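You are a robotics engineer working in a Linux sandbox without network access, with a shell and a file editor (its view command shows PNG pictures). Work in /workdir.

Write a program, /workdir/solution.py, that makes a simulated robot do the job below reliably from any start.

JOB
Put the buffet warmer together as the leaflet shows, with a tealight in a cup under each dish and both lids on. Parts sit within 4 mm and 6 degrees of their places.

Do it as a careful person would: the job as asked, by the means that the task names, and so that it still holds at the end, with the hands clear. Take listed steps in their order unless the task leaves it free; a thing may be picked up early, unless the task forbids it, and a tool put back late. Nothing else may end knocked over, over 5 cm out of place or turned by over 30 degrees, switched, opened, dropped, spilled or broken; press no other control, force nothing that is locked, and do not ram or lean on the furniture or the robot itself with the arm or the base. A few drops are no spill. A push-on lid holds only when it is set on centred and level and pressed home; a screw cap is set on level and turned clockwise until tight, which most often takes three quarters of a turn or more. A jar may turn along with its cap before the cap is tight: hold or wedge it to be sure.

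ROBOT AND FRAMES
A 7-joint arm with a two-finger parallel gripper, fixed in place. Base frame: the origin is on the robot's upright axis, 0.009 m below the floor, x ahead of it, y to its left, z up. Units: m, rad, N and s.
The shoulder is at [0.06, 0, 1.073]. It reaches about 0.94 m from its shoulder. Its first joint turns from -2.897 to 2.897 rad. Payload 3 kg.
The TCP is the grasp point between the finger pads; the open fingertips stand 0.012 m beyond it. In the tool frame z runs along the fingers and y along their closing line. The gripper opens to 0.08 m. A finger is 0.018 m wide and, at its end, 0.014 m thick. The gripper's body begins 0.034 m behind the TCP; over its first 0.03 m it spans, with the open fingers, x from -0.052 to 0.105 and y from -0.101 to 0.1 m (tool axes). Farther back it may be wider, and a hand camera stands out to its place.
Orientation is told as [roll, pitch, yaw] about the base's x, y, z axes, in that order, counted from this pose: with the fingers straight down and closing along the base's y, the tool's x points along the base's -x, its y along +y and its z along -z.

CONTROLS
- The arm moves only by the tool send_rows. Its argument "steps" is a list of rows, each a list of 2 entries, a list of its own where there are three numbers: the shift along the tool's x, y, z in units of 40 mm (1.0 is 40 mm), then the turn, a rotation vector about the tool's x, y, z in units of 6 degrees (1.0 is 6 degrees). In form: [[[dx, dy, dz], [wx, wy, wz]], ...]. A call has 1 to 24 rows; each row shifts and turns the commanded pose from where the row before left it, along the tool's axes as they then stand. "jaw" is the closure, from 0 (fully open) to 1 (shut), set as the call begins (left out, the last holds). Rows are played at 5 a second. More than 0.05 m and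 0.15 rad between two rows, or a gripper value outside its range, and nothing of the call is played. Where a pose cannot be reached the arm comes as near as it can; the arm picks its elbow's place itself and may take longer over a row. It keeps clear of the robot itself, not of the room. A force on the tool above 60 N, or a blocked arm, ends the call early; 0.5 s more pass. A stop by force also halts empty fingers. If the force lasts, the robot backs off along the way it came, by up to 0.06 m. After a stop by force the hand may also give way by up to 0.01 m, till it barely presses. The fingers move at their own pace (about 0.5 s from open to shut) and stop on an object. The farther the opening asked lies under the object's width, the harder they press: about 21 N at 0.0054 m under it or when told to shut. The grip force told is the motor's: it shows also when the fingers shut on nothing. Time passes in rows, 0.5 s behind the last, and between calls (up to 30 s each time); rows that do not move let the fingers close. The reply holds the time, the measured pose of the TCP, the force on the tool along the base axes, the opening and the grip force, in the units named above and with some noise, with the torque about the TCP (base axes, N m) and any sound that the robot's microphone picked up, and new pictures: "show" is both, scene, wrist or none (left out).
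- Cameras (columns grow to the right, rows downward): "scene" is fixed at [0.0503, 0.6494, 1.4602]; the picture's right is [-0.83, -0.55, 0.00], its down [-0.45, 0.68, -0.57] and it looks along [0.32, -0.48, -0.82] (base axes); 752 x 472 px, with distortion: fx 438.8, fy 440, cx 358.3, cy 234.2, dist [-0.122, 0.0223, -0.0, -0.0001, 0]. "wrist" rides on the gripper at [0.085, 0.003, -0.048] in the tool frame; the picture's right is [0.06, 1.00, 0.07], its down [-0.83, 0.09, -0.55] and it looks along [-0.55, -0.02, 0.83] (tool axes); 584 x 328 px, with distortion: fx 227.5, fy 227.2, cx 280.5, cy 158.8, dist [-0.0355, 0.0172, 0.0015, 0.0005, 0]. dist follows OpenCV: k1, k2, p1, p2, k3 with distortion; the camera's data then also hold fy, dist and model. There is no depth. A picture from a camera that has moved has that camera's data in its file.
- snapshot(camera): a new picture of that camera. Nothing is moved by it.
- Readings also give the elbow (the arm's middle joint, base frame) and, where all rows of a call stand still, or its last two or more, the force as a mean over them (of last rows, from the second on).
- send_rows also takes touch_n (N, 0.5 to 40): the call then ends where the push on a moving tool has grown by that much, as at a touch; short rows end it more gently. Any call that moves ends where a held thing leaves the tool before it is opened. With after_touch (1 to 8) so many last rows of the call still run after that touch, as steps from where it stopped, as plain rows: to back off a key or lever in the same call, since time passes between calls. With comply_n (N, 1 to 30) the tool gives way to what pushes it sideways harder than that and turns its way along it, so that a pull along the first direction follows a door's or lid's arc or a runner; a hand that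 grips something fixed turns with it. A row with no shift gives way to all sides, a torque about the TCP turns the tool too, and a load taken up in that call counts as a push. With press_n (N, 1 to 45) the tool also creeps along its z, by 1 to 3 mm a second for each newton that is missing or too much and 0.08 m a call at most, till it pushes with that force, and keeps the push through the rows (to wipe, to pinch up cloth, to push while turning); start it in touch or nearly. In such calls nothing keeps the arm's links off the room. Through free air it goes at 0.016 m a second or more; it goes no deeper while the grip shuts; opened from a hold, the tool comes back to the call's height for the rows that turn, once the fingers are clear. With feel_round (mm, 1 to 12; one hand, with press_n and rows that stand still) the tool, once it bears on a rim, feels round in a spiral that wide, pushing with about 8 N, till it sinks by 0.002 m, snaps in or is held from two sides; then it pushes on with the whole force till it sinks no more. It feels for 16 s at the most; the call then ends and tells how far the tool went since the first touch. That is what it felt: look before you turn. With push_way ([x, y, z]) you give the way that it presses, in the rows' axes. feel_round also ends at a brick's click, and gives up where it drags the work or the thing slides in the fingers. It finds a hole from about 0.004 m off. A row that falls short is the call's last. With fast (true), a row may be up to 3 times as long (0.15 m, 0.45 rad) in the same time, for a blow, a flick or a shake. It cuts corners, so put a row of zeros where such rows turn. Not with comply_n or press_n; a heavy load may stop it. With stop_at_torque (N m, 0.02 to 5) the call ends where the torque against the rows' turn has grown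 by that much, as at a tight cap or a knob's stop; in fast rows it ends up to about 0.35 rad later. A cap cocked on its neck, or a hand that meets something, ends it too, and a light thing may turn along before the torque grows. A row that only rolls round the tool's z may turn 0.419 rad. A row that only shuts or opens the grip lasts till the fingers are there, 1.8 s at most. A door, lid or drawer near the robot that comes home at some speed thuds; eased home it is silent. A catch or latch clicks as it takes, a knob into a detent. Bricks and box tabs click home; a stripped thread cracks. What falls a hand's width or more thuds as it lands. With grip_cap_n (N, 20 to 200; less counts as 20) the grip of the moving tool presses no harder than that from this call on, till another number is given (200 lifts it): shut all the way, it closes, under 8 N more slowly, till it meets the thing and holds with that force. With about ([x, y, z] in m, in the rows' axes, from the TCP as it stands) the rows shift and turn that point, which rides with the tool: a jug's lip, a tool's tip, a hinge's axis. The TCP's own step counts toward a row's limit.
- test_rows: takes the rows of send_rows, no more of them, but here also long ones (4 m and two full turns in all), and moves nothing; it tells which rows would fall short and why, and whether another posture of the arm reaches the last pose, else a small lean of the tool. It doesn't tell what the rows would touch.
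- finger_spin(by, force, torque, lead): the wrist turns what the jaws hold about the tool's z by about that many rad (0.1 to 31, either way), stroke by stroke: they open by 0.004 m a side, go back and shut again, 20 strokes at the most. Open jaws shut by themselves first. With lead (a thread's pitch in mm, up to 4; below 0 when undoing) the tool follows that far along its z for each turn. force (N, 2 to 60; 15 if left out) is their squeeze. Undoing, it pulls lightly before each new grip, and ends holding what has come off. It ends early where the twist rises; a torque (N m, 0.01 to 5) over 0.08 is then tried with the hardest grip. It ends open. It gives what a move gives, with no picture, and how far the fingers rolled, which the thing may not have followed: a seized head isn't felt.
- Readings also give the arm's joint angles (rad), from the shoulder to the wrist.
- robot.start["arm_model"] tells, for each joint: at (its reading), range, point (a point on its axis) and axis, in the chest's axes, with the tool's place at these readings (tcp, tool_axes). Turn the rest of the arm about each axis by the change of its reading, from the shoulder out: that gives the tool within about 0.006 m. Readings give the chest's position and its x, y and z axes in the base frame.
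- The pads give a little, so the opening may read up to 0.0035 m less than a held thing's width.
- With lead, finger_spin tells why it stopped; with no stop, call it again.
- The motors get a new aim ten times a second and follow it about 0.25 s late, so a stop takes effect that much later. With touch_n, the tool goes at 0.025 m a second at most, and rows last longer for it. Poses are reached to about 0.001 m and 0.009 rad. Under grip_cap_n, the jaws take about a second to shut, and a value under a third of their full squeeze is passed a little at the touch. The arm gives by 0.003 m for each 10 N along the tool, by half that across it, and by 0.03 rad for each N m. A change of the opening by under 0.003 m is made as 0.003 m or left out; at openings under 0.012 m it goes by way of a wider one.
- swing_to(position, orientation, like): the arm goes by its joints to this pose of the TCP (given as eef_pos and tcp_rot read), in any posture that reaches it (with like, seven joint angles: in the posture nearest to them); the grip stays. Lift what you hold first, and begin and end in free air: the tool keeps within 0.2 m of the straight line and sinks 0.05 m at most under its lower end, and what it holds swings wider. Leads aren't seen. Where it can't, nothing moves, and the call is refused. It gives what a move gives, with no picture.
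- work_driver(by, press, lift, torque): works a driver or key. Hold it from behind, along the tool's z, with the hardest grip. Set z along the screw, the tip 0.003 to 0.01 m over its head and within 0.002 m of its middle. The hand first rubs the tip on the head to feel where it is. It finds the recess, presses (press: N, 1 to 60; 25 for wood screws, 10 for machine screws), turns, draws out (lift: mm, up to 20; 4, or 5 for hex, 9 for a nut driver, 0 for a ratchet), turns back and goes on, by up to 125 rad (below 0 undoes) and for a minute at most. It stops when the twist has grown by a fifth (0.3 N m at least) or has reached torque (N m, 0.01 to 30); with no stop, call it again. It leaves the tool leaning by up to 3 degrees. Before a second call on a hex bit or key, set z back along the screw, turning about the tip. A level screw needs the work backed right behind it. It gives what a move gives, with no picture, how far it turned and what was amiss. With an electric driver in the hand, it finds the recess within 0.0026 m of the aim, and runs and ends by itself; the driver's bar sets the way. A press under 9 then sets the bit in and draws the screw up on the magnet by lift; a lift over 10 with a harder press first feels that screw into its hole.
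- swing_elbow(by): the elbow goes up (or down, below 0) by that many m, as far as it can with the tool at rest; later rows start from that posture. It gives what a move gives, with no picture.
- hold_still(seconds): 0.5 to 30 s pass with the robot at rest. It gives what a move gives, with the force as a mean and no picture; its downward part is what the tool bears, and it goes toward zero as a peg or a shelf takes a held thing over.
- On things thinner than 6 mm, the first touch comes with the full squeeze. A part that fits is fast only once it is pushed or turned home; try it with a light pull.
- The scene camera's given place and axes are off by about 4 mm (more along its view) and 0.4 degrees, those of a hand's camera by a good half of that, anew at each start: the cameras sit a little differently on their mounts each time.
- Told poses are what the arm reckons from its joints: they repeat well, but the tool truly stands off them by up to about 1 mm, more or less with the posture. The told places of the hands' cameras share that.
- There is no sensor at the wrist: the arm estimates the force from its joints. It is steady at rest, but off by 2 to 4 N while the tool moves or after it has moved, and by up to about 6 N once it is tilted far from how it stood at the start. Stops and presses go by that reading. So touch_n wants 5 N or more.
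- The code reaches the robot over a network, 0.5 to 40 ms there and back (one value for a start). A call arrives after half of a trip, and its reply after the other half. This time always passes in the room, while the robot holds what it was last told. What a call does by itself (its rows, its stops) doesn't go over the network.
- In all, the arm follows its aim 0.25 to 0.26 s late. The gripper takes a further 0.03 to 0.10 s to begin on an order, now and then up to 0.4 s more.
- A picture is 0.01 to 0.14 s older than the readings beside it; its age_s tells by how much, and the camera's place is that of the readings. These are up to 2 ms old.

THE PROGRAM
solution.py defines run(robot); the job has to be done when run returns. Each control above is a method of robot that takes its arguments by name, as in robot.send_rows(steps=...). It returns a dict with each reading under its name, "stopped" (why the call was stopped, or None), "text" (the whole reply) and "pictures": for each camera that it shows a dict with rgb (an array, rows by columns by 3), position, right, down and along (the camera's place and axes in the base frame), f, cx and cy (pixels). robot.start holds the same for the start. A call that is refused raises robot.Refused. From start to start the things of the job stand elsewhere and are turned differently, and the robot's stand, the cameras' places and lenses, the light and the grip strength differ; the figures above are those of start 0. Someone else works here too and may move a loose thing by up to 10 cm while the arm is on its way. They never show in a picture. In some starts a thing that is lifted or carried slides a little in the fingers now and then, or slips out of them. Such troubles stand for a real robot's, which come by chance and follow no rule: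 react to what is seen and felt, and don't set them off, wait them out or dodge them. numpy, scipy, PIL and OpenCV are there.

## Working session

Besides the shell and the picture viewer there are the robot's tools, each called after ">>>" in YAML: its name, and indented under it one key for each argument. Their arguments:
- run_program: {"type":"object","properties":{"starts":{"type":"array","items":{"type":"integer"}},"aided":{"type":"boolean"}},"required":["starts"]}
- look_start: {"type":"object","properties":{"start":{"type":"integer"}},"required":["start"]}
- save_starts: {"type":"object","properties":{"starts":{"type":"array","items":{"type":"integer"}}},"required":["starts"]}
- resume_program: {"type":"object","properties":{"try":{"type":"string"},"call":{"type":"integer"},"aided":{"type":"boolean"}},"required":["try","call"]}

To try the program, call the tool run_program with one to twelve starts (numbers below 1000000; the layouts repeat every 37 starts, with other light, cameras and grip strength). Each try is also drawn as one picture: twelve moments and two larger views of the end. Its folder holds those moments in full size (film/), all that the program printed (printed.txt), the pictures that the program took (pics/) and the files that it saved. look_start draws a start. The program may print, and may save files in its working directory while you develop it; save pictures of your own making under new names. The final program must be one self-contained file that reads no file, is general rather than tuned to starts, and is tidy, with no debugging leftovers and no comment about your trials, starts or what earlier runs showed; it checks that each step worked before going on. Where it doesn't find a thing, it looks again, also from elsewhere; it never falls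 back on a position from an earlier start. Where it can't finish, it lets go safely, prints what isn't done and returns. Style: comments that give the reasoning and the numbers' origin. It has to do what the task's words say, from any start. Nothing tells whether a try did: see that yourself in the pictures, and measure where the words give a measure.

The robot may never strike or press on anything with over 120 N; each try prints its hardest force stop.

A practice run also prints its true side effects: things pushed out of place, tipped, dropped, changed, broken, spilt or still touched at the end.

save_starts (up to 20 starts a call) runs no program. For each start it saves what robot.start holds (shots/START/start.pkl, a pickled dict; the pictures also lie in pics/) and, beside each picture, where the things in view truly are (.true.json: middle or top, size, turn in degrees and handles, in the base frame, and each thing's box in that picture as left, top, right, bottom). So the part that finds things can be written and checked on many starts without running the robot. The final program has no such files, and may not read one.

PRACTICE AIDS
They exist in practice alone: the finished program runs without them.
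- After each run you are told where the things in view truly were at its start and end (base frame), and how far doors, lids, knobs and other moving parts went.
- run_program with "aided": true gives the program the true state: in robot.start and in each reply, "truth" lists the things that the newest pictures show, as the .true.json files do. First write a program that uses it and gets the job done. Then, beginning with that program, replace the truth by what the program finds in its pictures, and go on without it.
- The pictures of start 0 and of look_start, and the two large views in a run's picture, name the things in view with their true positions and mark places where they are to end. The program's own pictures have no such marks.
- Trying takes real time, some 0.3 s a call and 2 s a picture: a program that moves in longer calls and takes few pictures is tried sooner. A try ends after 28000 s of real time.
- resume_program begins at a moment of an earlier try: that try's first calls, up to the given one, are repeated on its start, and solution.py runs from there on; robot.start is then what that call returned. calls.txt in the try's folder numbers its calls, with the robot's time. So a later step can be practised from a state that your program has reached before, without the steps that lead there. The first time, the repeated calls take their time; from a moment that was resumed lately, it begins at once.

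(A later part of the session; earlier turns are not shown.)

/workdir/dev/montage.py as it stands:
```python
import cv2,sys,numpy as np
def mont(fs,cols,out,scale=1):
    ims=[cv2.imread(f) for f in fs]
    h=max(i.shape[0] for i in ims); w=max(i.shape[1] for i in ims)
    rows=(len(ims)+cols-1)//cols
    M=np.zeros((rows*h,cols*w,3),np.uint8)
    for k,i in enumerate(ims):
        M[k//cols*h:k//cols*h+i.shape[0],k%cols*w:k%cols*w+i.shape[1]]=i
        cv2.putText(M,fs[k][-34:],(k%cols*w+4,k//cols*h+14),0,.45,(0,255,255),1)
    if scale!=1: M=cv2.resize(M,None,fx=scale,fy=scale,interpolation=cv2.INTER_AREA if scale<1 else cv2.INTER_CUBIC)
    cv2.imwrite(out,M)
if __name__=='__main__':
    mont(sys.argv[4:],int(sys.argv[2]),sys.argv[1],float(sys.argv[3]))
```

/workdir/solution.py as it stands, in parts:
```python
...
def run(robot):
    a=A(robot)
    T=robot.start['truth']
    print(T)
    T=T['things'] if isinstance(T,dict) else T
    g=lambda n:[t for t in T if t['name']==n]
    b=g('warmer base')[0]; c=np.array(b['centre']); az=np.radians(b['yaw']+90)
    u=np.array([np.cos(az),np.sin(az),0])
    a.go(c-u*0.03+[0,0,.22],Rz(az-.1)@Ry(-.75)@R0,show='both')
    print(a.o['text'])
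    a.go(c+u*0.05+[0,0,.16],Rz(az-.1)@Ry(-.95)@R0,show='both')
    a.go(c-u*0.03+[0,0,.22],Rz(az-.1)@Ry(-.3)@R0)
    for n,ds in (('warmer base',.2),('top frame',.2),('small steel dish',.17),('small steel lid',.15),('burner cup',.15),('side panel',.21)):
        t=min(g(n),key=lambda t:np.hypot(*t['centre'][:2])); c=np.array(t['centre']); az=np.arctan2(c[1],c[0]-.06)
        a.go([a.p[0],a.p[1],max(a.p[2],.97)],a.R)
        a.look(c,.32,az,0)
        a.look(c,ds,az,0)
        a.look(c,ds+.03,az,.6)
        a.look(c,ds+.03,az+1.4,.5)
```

View /workdir/view/a.png

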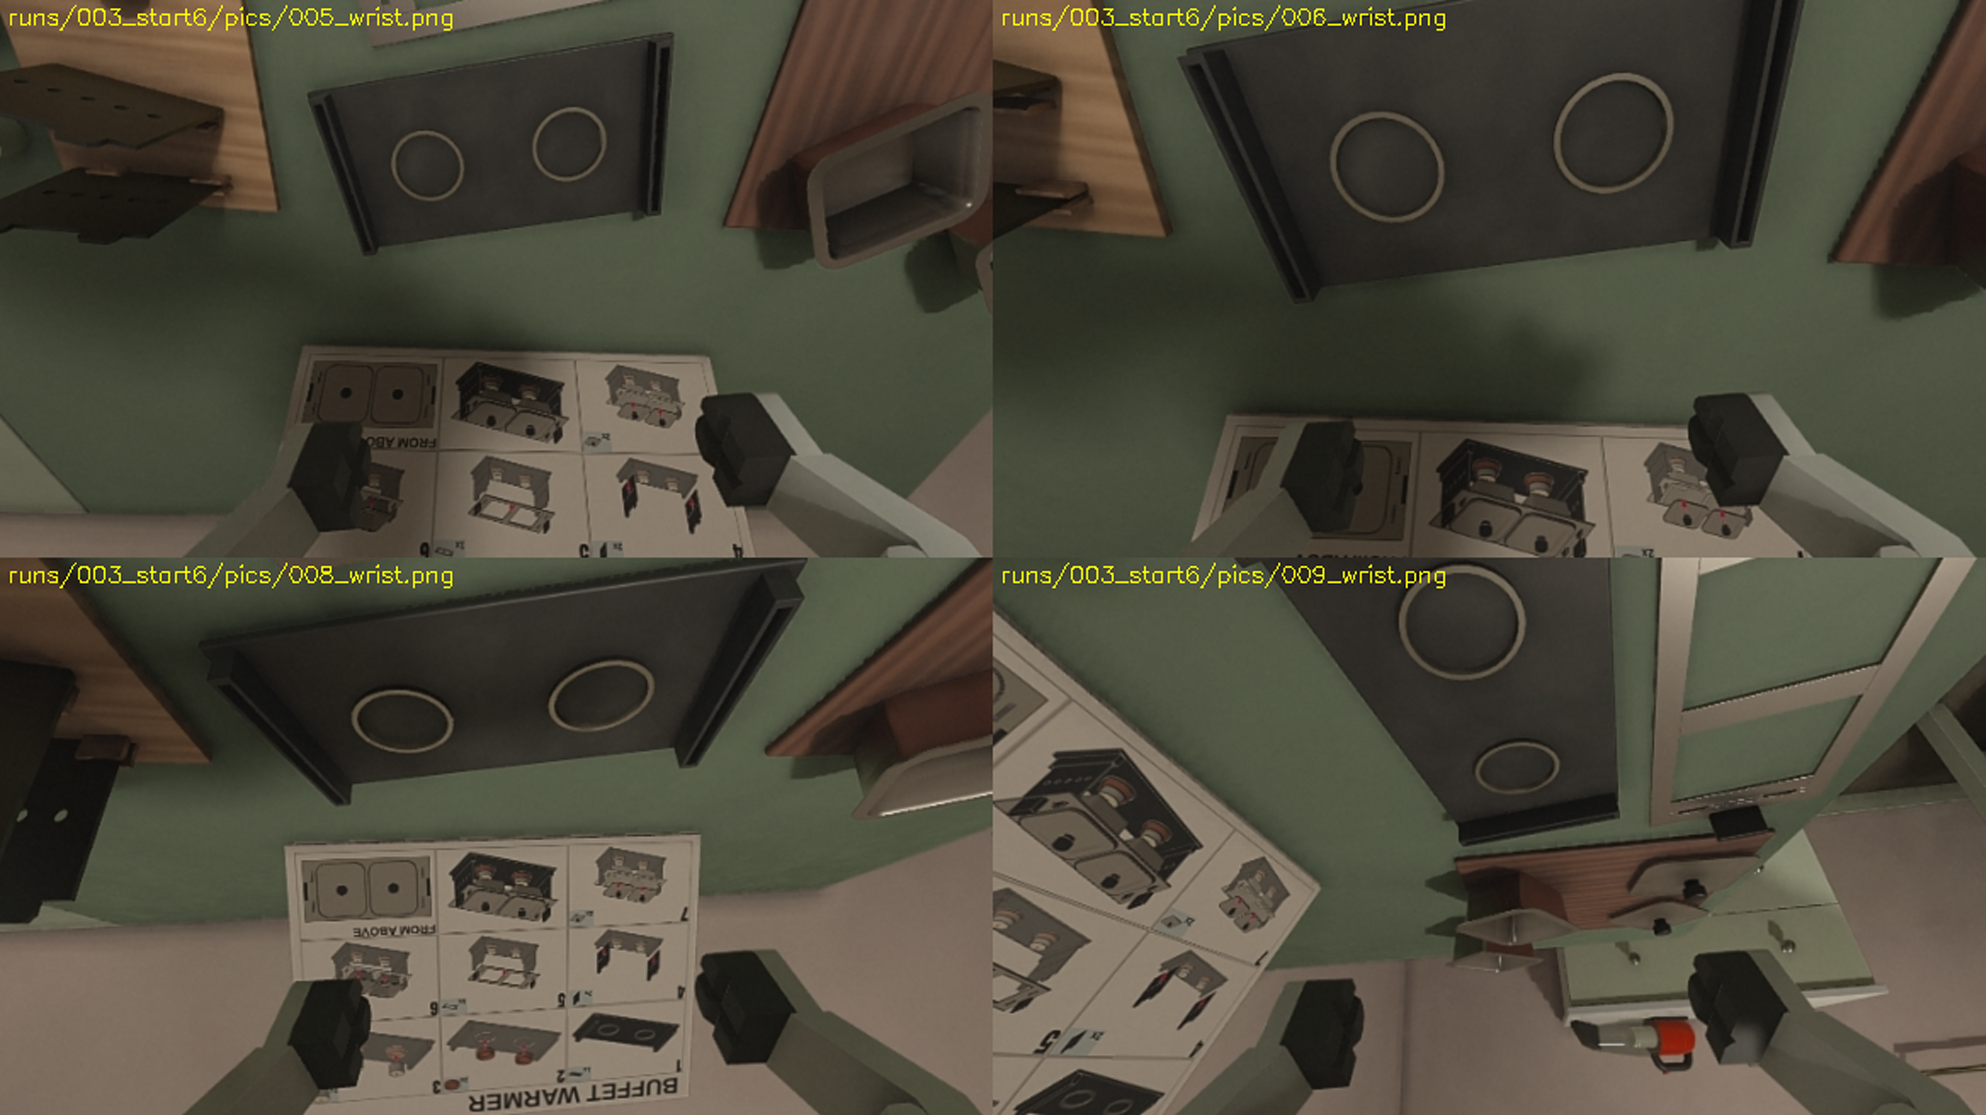

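View /workdir/view/b.png

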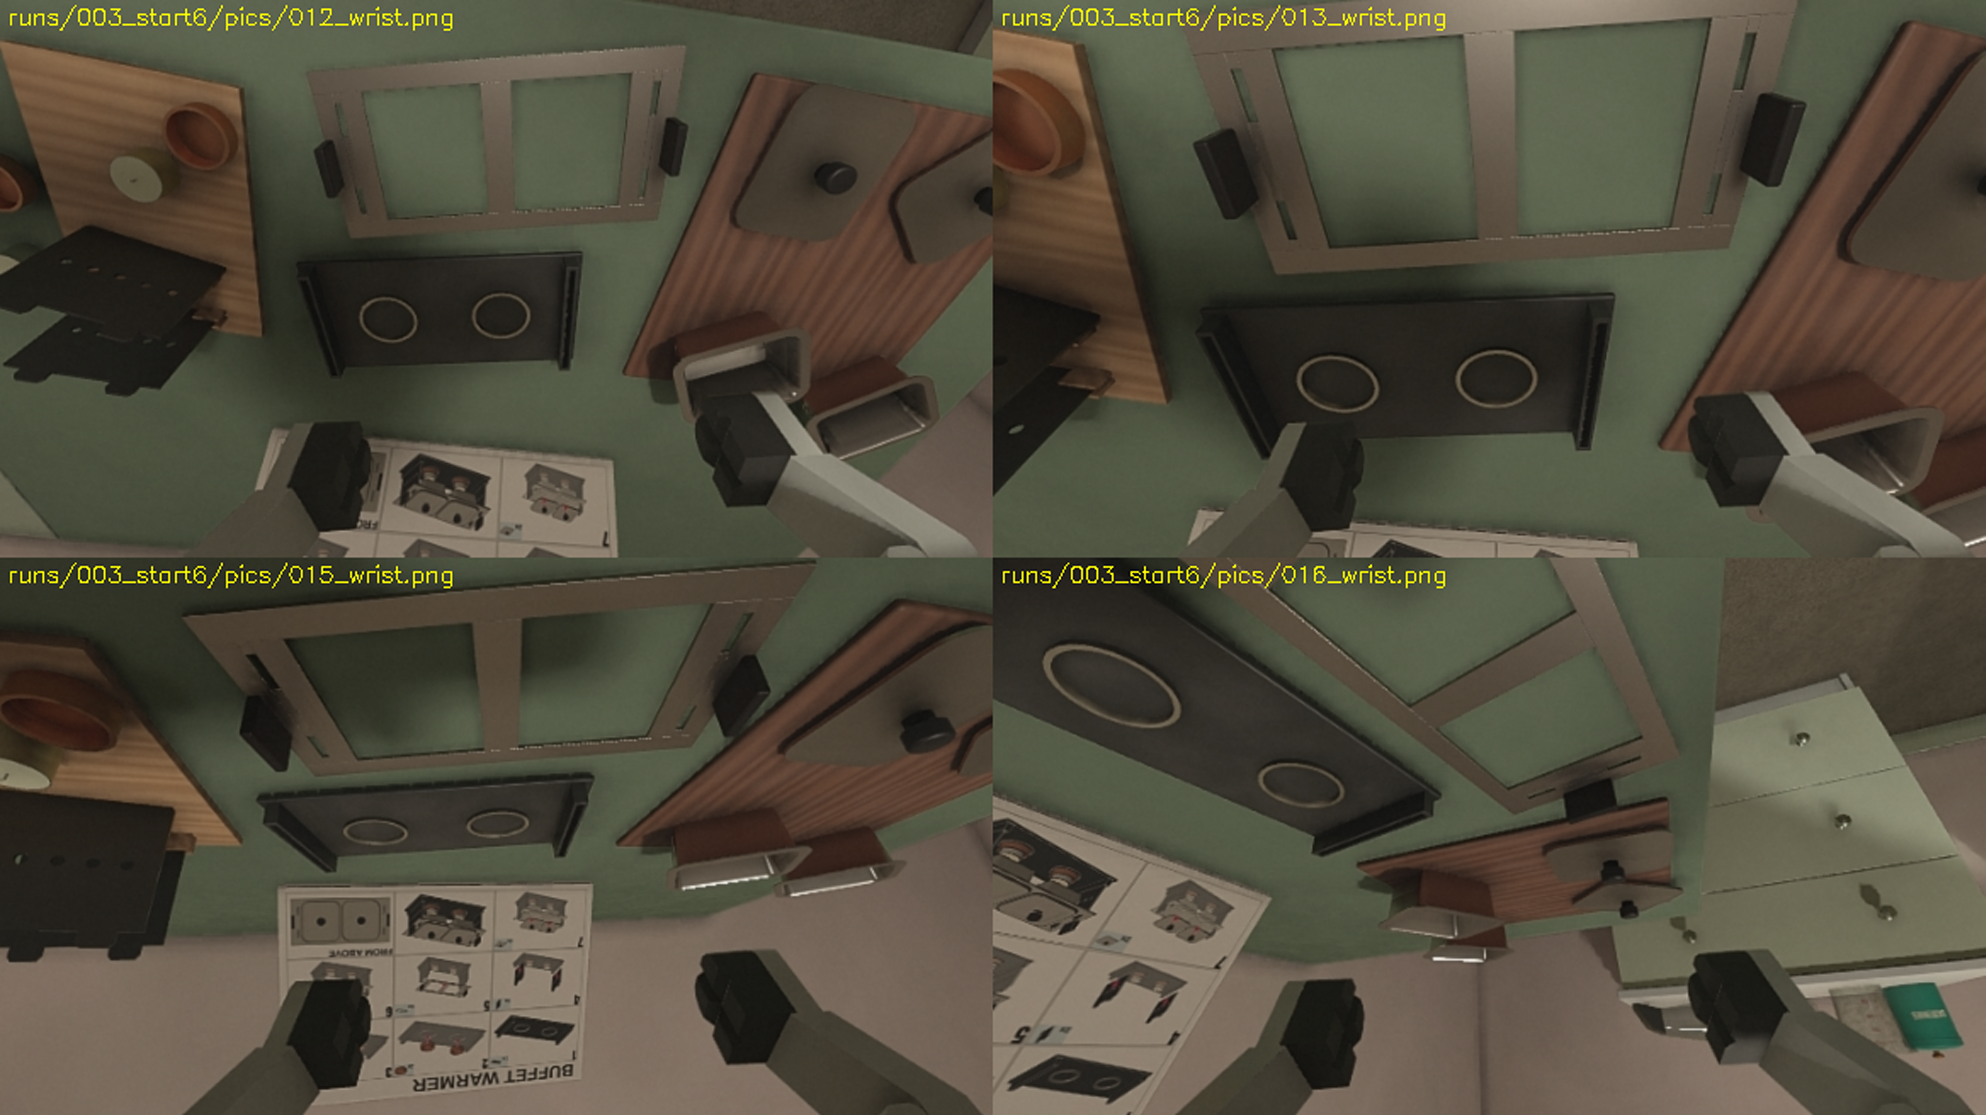

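View /workdir/view/c.png

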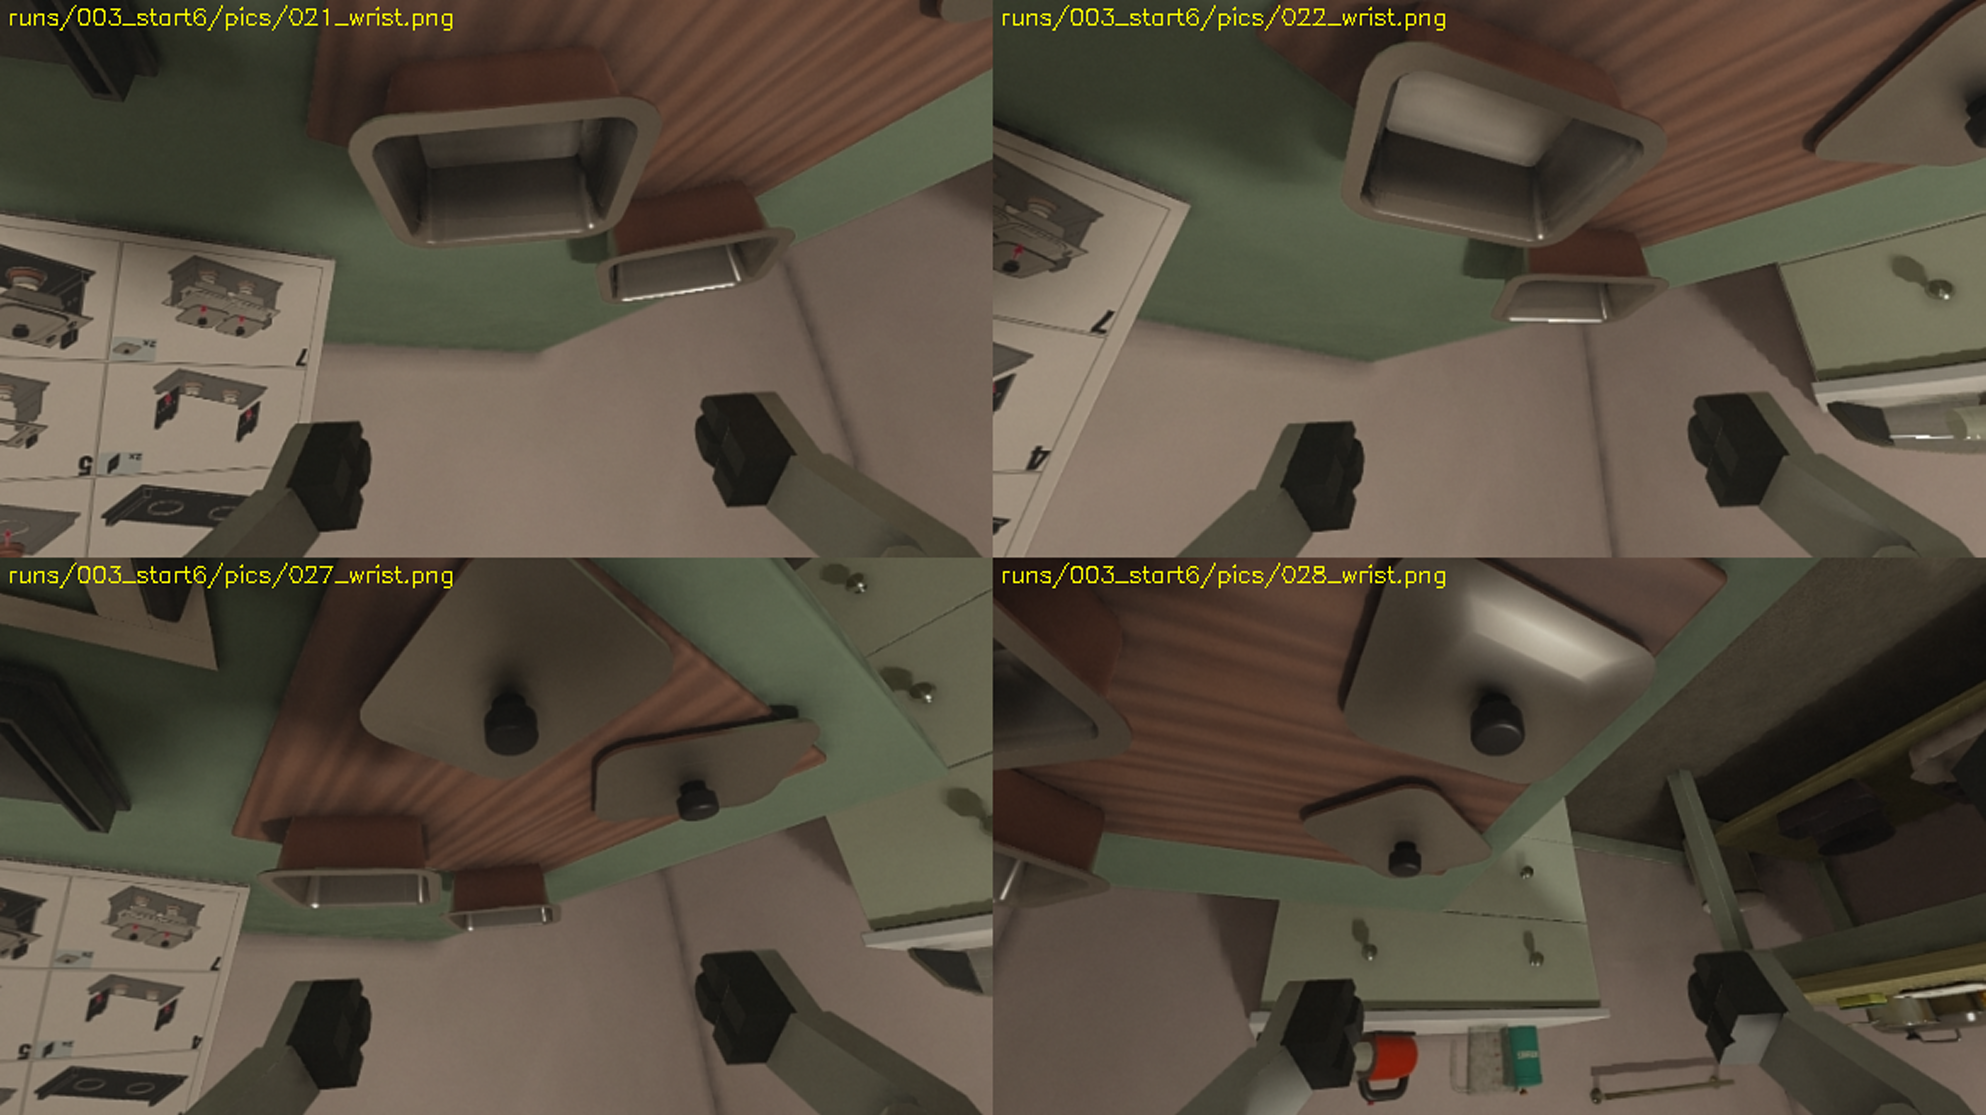

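View /workdir/view/d.png

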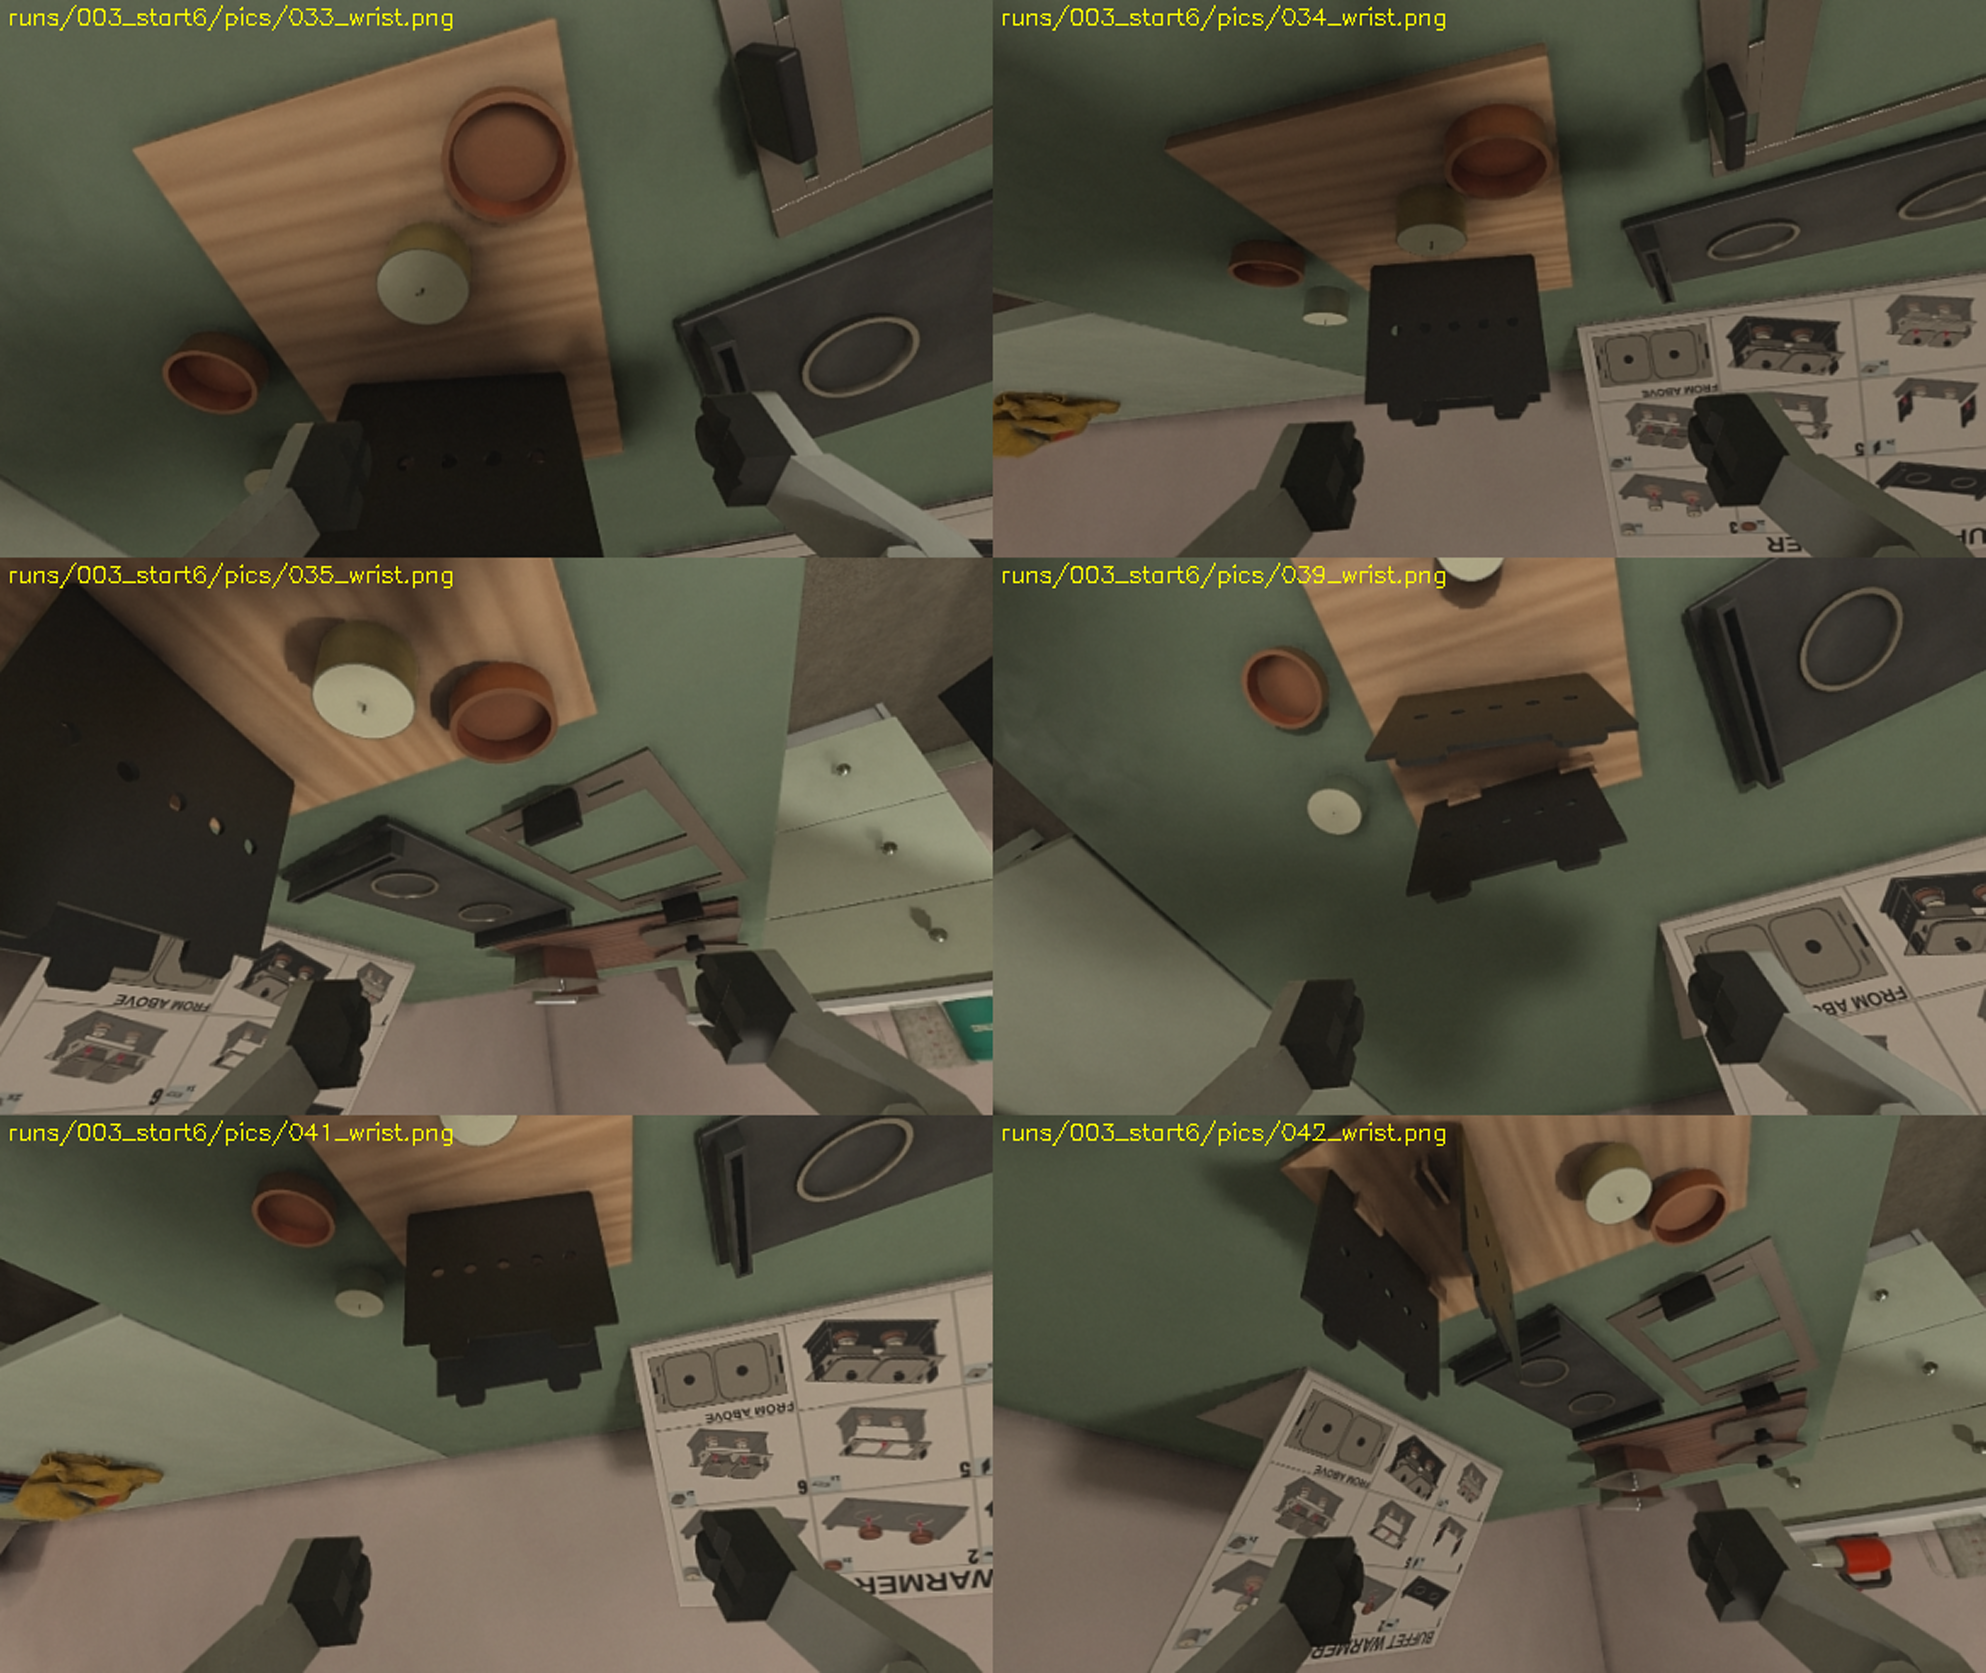

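```bash
cd /workdir; python3 - <<'E'
import json,pickle,numpy as np
import cv2
M=np.full((4*420,5*400,3),255,np.uint8)
for s in range(20):
    d=pickle.load(open(f'shots/{s}/start.pkl','rb'))
    T=json.load(open(f'shots/{s}/pics/000_scene.true.json'))['things']
    T2=json.load(open(f'shots/{s}/pics/000_wrist.true.json'))['things']
    for t in T2:
        if not any(t['centre']==u['centre'] for u in T): T.append(t)
    g=lambda n:[t for t in T if t['name']==n]
    r=lambda n:[round(float(np.hypot(t['centre'][0]-.06,t['centre'][1])),3) for t in g(n)]
    b=g('warmer base')[0]
    P=g('side panel')
    def pd(t):
        out=[]
        for p in P:
            a=np.radians(p['yaw']); v=np.array(t['centre'][:2])-p['centre'][:2]
            u=v@[np.cos(a),np.sin(a)]; w=v@[-np.sin(a),np.cos(a)]
            out.append(np.hypot(max(abs(u)-p['size'][0]/2,0),w))
        return out
    w=d['pictures']['wrist']
    print(s,'sc %.3f'%(g('top frame')[0]['size'][0]/.28),'z',b['foot_top_z'][0],'az %.0f'%np.degrees(np.arctan2(b['centre'][1],b['centre'][0]-.06)),b['yaw']+90,'base',r('warmer base'),'fr',r('top frame'),'pan',r('side panel'),'cup',r('burner cup'),'tl',r('tealight'),'dish',r('small steel dish'),'lid',r('small steel lid'),'tl-pan',[round(min(pd(t))*1000) for t in g('tealight')+g('burner cup')],'pp',round(min(max(pd(p)) for p in P)*1000), np.round(w['position']-d['eef_pos'],3),np.round(w['along'],2),w['rgb'].shape, [t['name'] for t in T if t['tilt']>0], set(t['name'] for t in T)-{'warmer base','top frame','side panel','burner cup','tealight','small steel dish','small steel lid','serving board','slotted board'})
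    ox,oy=s%5*400,s//5*420
    f=lambda p:(int(ox+30+p[0]*380),int(oy+390-p[1]*380))
    cv2.circle(M,f((.06,0)),4,(0,0,0),-1); cv2.ellipse(M,f((.06,0)),(int(.8*380),)*2,0,-95,5,(200,200,200)); cv2.putText(M,str(s),(ox+340,oy+40),0,.8,(0,0,0),2)
    for t in T:
        a=np.radians(t['yaw']);R=np.array([[np.cos(a),-np.sin(a)],[np.sin(a),np.cos(a)]])
        col={'burner cup':(0,100,255),'tealight':(0,180,0),'small steel dish':(255,0,0),'small steel lid':(200,0,200),'serving board':(150,200,220),'slotted board':(150,200,220)}.get(t['name'],(0,0,0))
        if t['name'] in('burner cup','tealight'): cv2.circle(M,f(t['centre']),int(t['size'][0]*190),col,1)
        else: cv2.polylines(M,[np.array([f(np.array(t['centre'][:2])+R@(np.array(c)*t['size'][:2])/2) for c in((1,1),(1,-1),(-1,-1),(-1,1))])],True,col,1,cv2.LINE_AA)
cv2.imwrite('view/a.png',M)
E
python3 dev/montage.py view/m.png 4 0.85 $(for i in $(seq 0 19); do echo shots/$i/pics/000_wrist.png; done)
```

```text
0 sc 0.993 z 0.749 az 35 35.0 base [0.766] fr [0.59] pan [0.787, 0.808] cup [0.645, 0.674] tl [0.726, 0.758] dish [0.844, 0.79] lid [0.687, 0.646] tl-pan [60, 56, 143, 138] pp 24 [-0.085  0.003  0.049] [ 0.55 -0.02 -0.83] (328, 584, 3) [] set()
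1 sc 0.954 z 0.739 az 58 48.0 base [0.681] fr [0.503] pan [0.684, 0.724] cup [0.564, 0.598] tl [0.63, 0.646] dish [0.784, 0.725] lid [0.666, 0.578] tl-pan [61, 76, 117, 141] pp 26 [-0.083  0.001  0.048] [ 0.57 -0.01 -0.82] (328, 584, 3) [] set()
2 sc 0.989 z 0.747 az 42 34.0 base [0.646] fr [0.471] pan [0.66, 0.701] cup [0.565, 0.58] tl [0.707, 0.608] dish [0.722, 0.644] lid [0.612, 0.49] tl-pan [113, 45, 49, 130] pp 44 [-0.087  0.     0.051] [ 0.57  0.01 -0.82] (328, 584, 3) [] set()
3 sc 0.996 z 0.741 az 45 23.0 base [0.662] fr [0.48] pan [0.659, 0.7] cup [0.496, 0.584] tl [0.562, 0.723] dish [0.787, 0.744] lid [0.671, 0.609] tl-pan [61, 54, 126, 168] pp 46 [-0.086  0.004  0.052] [ 0.52  0.06 -0.85] (328, 584, 3) [] set()
4 sc 0.979 z 0.74 az 49 41.0 base [0.758] fr [0.577] pan [0.744, 0.793] cup [0.815, 0.606] tl [0.706, 0.679] dish [0.743, 0.845] lid [0.664, 0.791] tl-pan [34, 132, 79, 134] pp 49 [-0.086  0.003  0.053] [ 0.52  0.03 -0.85] (328, 584, 3) [] set()
5 sc 0.943 z 0.745 az 52 44.0 base [0.741] fr [0.551] pan [0.709, 0.756] cup [0.561, 0.593] tl [0.751, 0.652] dish [0.67, 0.78] lid [0.863, 0.759] tl-pan [70, 96, 116, 122] pp 41 [-0.093 -0.002  0.054] [ 0.6  -0.07 -0.8 ] (328, 584, 3) [] set()
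6 sc 0.943 z 0.742 az 46 49.0 base [0.615] fr [0.461] pan [0.595, 0.66] cup [0.476, 0.597] tl [0.521, 0.673] dish [0.837, 0.709] lid [0.65, 0.551] tl-pan [74, 58, 119, 67] pp 64 [-0.088 -0.002  0.055] [ 0.53 -0.04 -0.85] (328, 584, 3) [] set()
7 sc 0.936 z 0.749 az 35 40.0 base [0.677] fr [0.495] pan [0.731, 0.781] cup [0.601, 0.674] tl [0.672, 0.747] dish [0.794, 0.672] lid [0.716, 0.583] tl-pan [64, 82, 127, 54] pp 38 [-0.085  0.003  0.051] [ 0.62  0.03 -0.78] (328, 584, 3) [] set()
8 sc 0.925 z 0.738 az 56 57.0 base [0.709] fr [0.53] pan [0.68, 0.725] cup [0.628, 0.747] tl [0.548, 0.6] dish [0.813, 0.723] lid [0.702, 0.628] tl-pan [136, 106, 155, 92] pp 50 [-0.093 -0.002  0.054] [ 0.6 -0.  -0.8] (328, 584, 3) ['small steel lid'] set()
9 sc 0.968 z 0.737 az 43 41.0 base [0.696] fr [0.527] pan [0.721, 0.756] cup [0.568, 0.622] tl [0.628, 0.633] dish [0.577, 0.718] lid [0.687, 0.796] tl-pan [174, 75, 139, 129] pp 40 [-0.092 -0.005  0.049] [ 0.52 -0.03 -0.86] (328, 584, 3) [] set()
10 sc 0.929 z 0.739 az 34 32.0 base [0.626] fr [0.465] pan [0.638, 0.708] cup [0.766, 0.575] tl [0.524, 0.628] dish [0.772, 0.652] lid [0.521, 0.628] tl-pan [100, 34, 85, 29] pp 66 [-0.088  0.003  0.049] [ 0.49 -0.04 -0.87] (328, 584, 3) [] set()
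11 sc 0.986 z 0.742 az 50 46.0 base [0.618] fr [0.445] pan [0.631, 0.69] cup [0.482, 0.7] tl [0.592, 0.566] dish [0.717, 0.637] lid [0.517, 0.668] tl-pan [41, 133, 137, 68] pp 63 [-0.095 -0.001  0.054] [ 0.53  0.01 -0.85] (328, 584, 3) [] set()
12 sc 0.989 z 0.749 az 46 35.0 base [0.717] fr [0.529] pan [0.708, 0.737] cup [0.547, 0.643] tl [0.639, 0.577] dish [0.775, 0.63] lid [0.674, 0.798] tl-pan [64, 147, 149, 137] pp 30 [-0.092  0.005  0.05 ] [ 0.57  0.04 -0.82] (328, 584, 3) [] set()
13 sc 0.939 z 0.741 az 48 46.0 base [0.732] fr [0.574] pan [0.699, 0.758] cup [0.558, 0.641] tl [0.582, 0.66] dish [0.843, 0.787] lid [0.73, 0.666] tl-pan [92, 40, 137, 105] pp 54 [-0.086 -0.001  0.051] [ 0.52 -0.05 -0.85] (328, 584, 3) [] set()
14 sc 0.971 z 0.744 az 55 41.0 base [0.664] fr [0.501] pan [0.678, 0.725] cup [0.6, 0.632] tl [0.61, 0.714] dish [0.58, 0.686] lid [0.694, 0.82] tl-pan [68, 71, 90, 127] pp 48 [-0.084  0.004  0.053] [ 0.52  0.06 -0.85] (328, 584, 3) [] set()
15 sc 0.939 z 0.733 az 35 36.0 base [0.595] fr [0.444] pan [0.653, 0.723] cup [0.526, 0.53] tl [0.6, 0.775] dish [0.763, 0.647] lid [0.652, 0.493] tl-pan [137, 141, 117, 139] pp 66 [-0.09  -0.003  0.051] [ 0.57  0.04 -0.82] (328, 584, 3) [] set()
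16 sc 0.964 z 0.742 az 44 222.0 base [0.774] fr [0.59] pan [0.772, 0.805] cup [0.623, 0.665] tl [0.699, 0.808] dish [0.89, 0.827] lid [0.79, 0.706] tl-pan [73, 47, 155, 121] pp 28 [-0.086  0.     0.048] [ 0.62 -0.06 -0.78] (328, 584, 3) ['tealight'] set()
17 sc 0.936 z 0.744 az 48 31.0 base [0.643] fr [0.476] pan [0.633, 0.679] cup [0.487, 0.548] tl [0.67, 0.654] dish [0.846, 0.703] lid [0.658, 0.544] tl-pan [71, 39, 106, 117] pp 46 [-0.087  0.004  0.048] [ 0.49 -0.04 -0.87] (328, 584, 3) ['tealight'] set()
18 sc 0.961 z 0.732 az 47 44.0 base [0.656] fr [0.486] pan [0.667, 0.733] cup [0.762, 0.618] tl [0.608, 0.667] dish [0.79, 0.563] lid [0.705, 0.655] tl-pan [60, 47, 63, 51] pp 62 [-0.083 -0.006  0.049] [ 0.52 -0.04 -0.86] (328, 584, 3) ['tealight', 'tealight'] set()
19 sc 0.932 z 0.738 az 39 34.0 base [0.679] fr [0.501] pan [0.713, 0.736] cup [0.542, 0.624] tl [0.775, 0.693] dish [0.709, 0.695] lid [0.772, 0.576] tl-pan [35, 79, 150, 147] pp 22 [-0.085 -0.001  0.05 ] [ 0.55  0.   -0.84] (328, 584, 3) ['burner cup', 'burner cup', 'tealight'] set()
```

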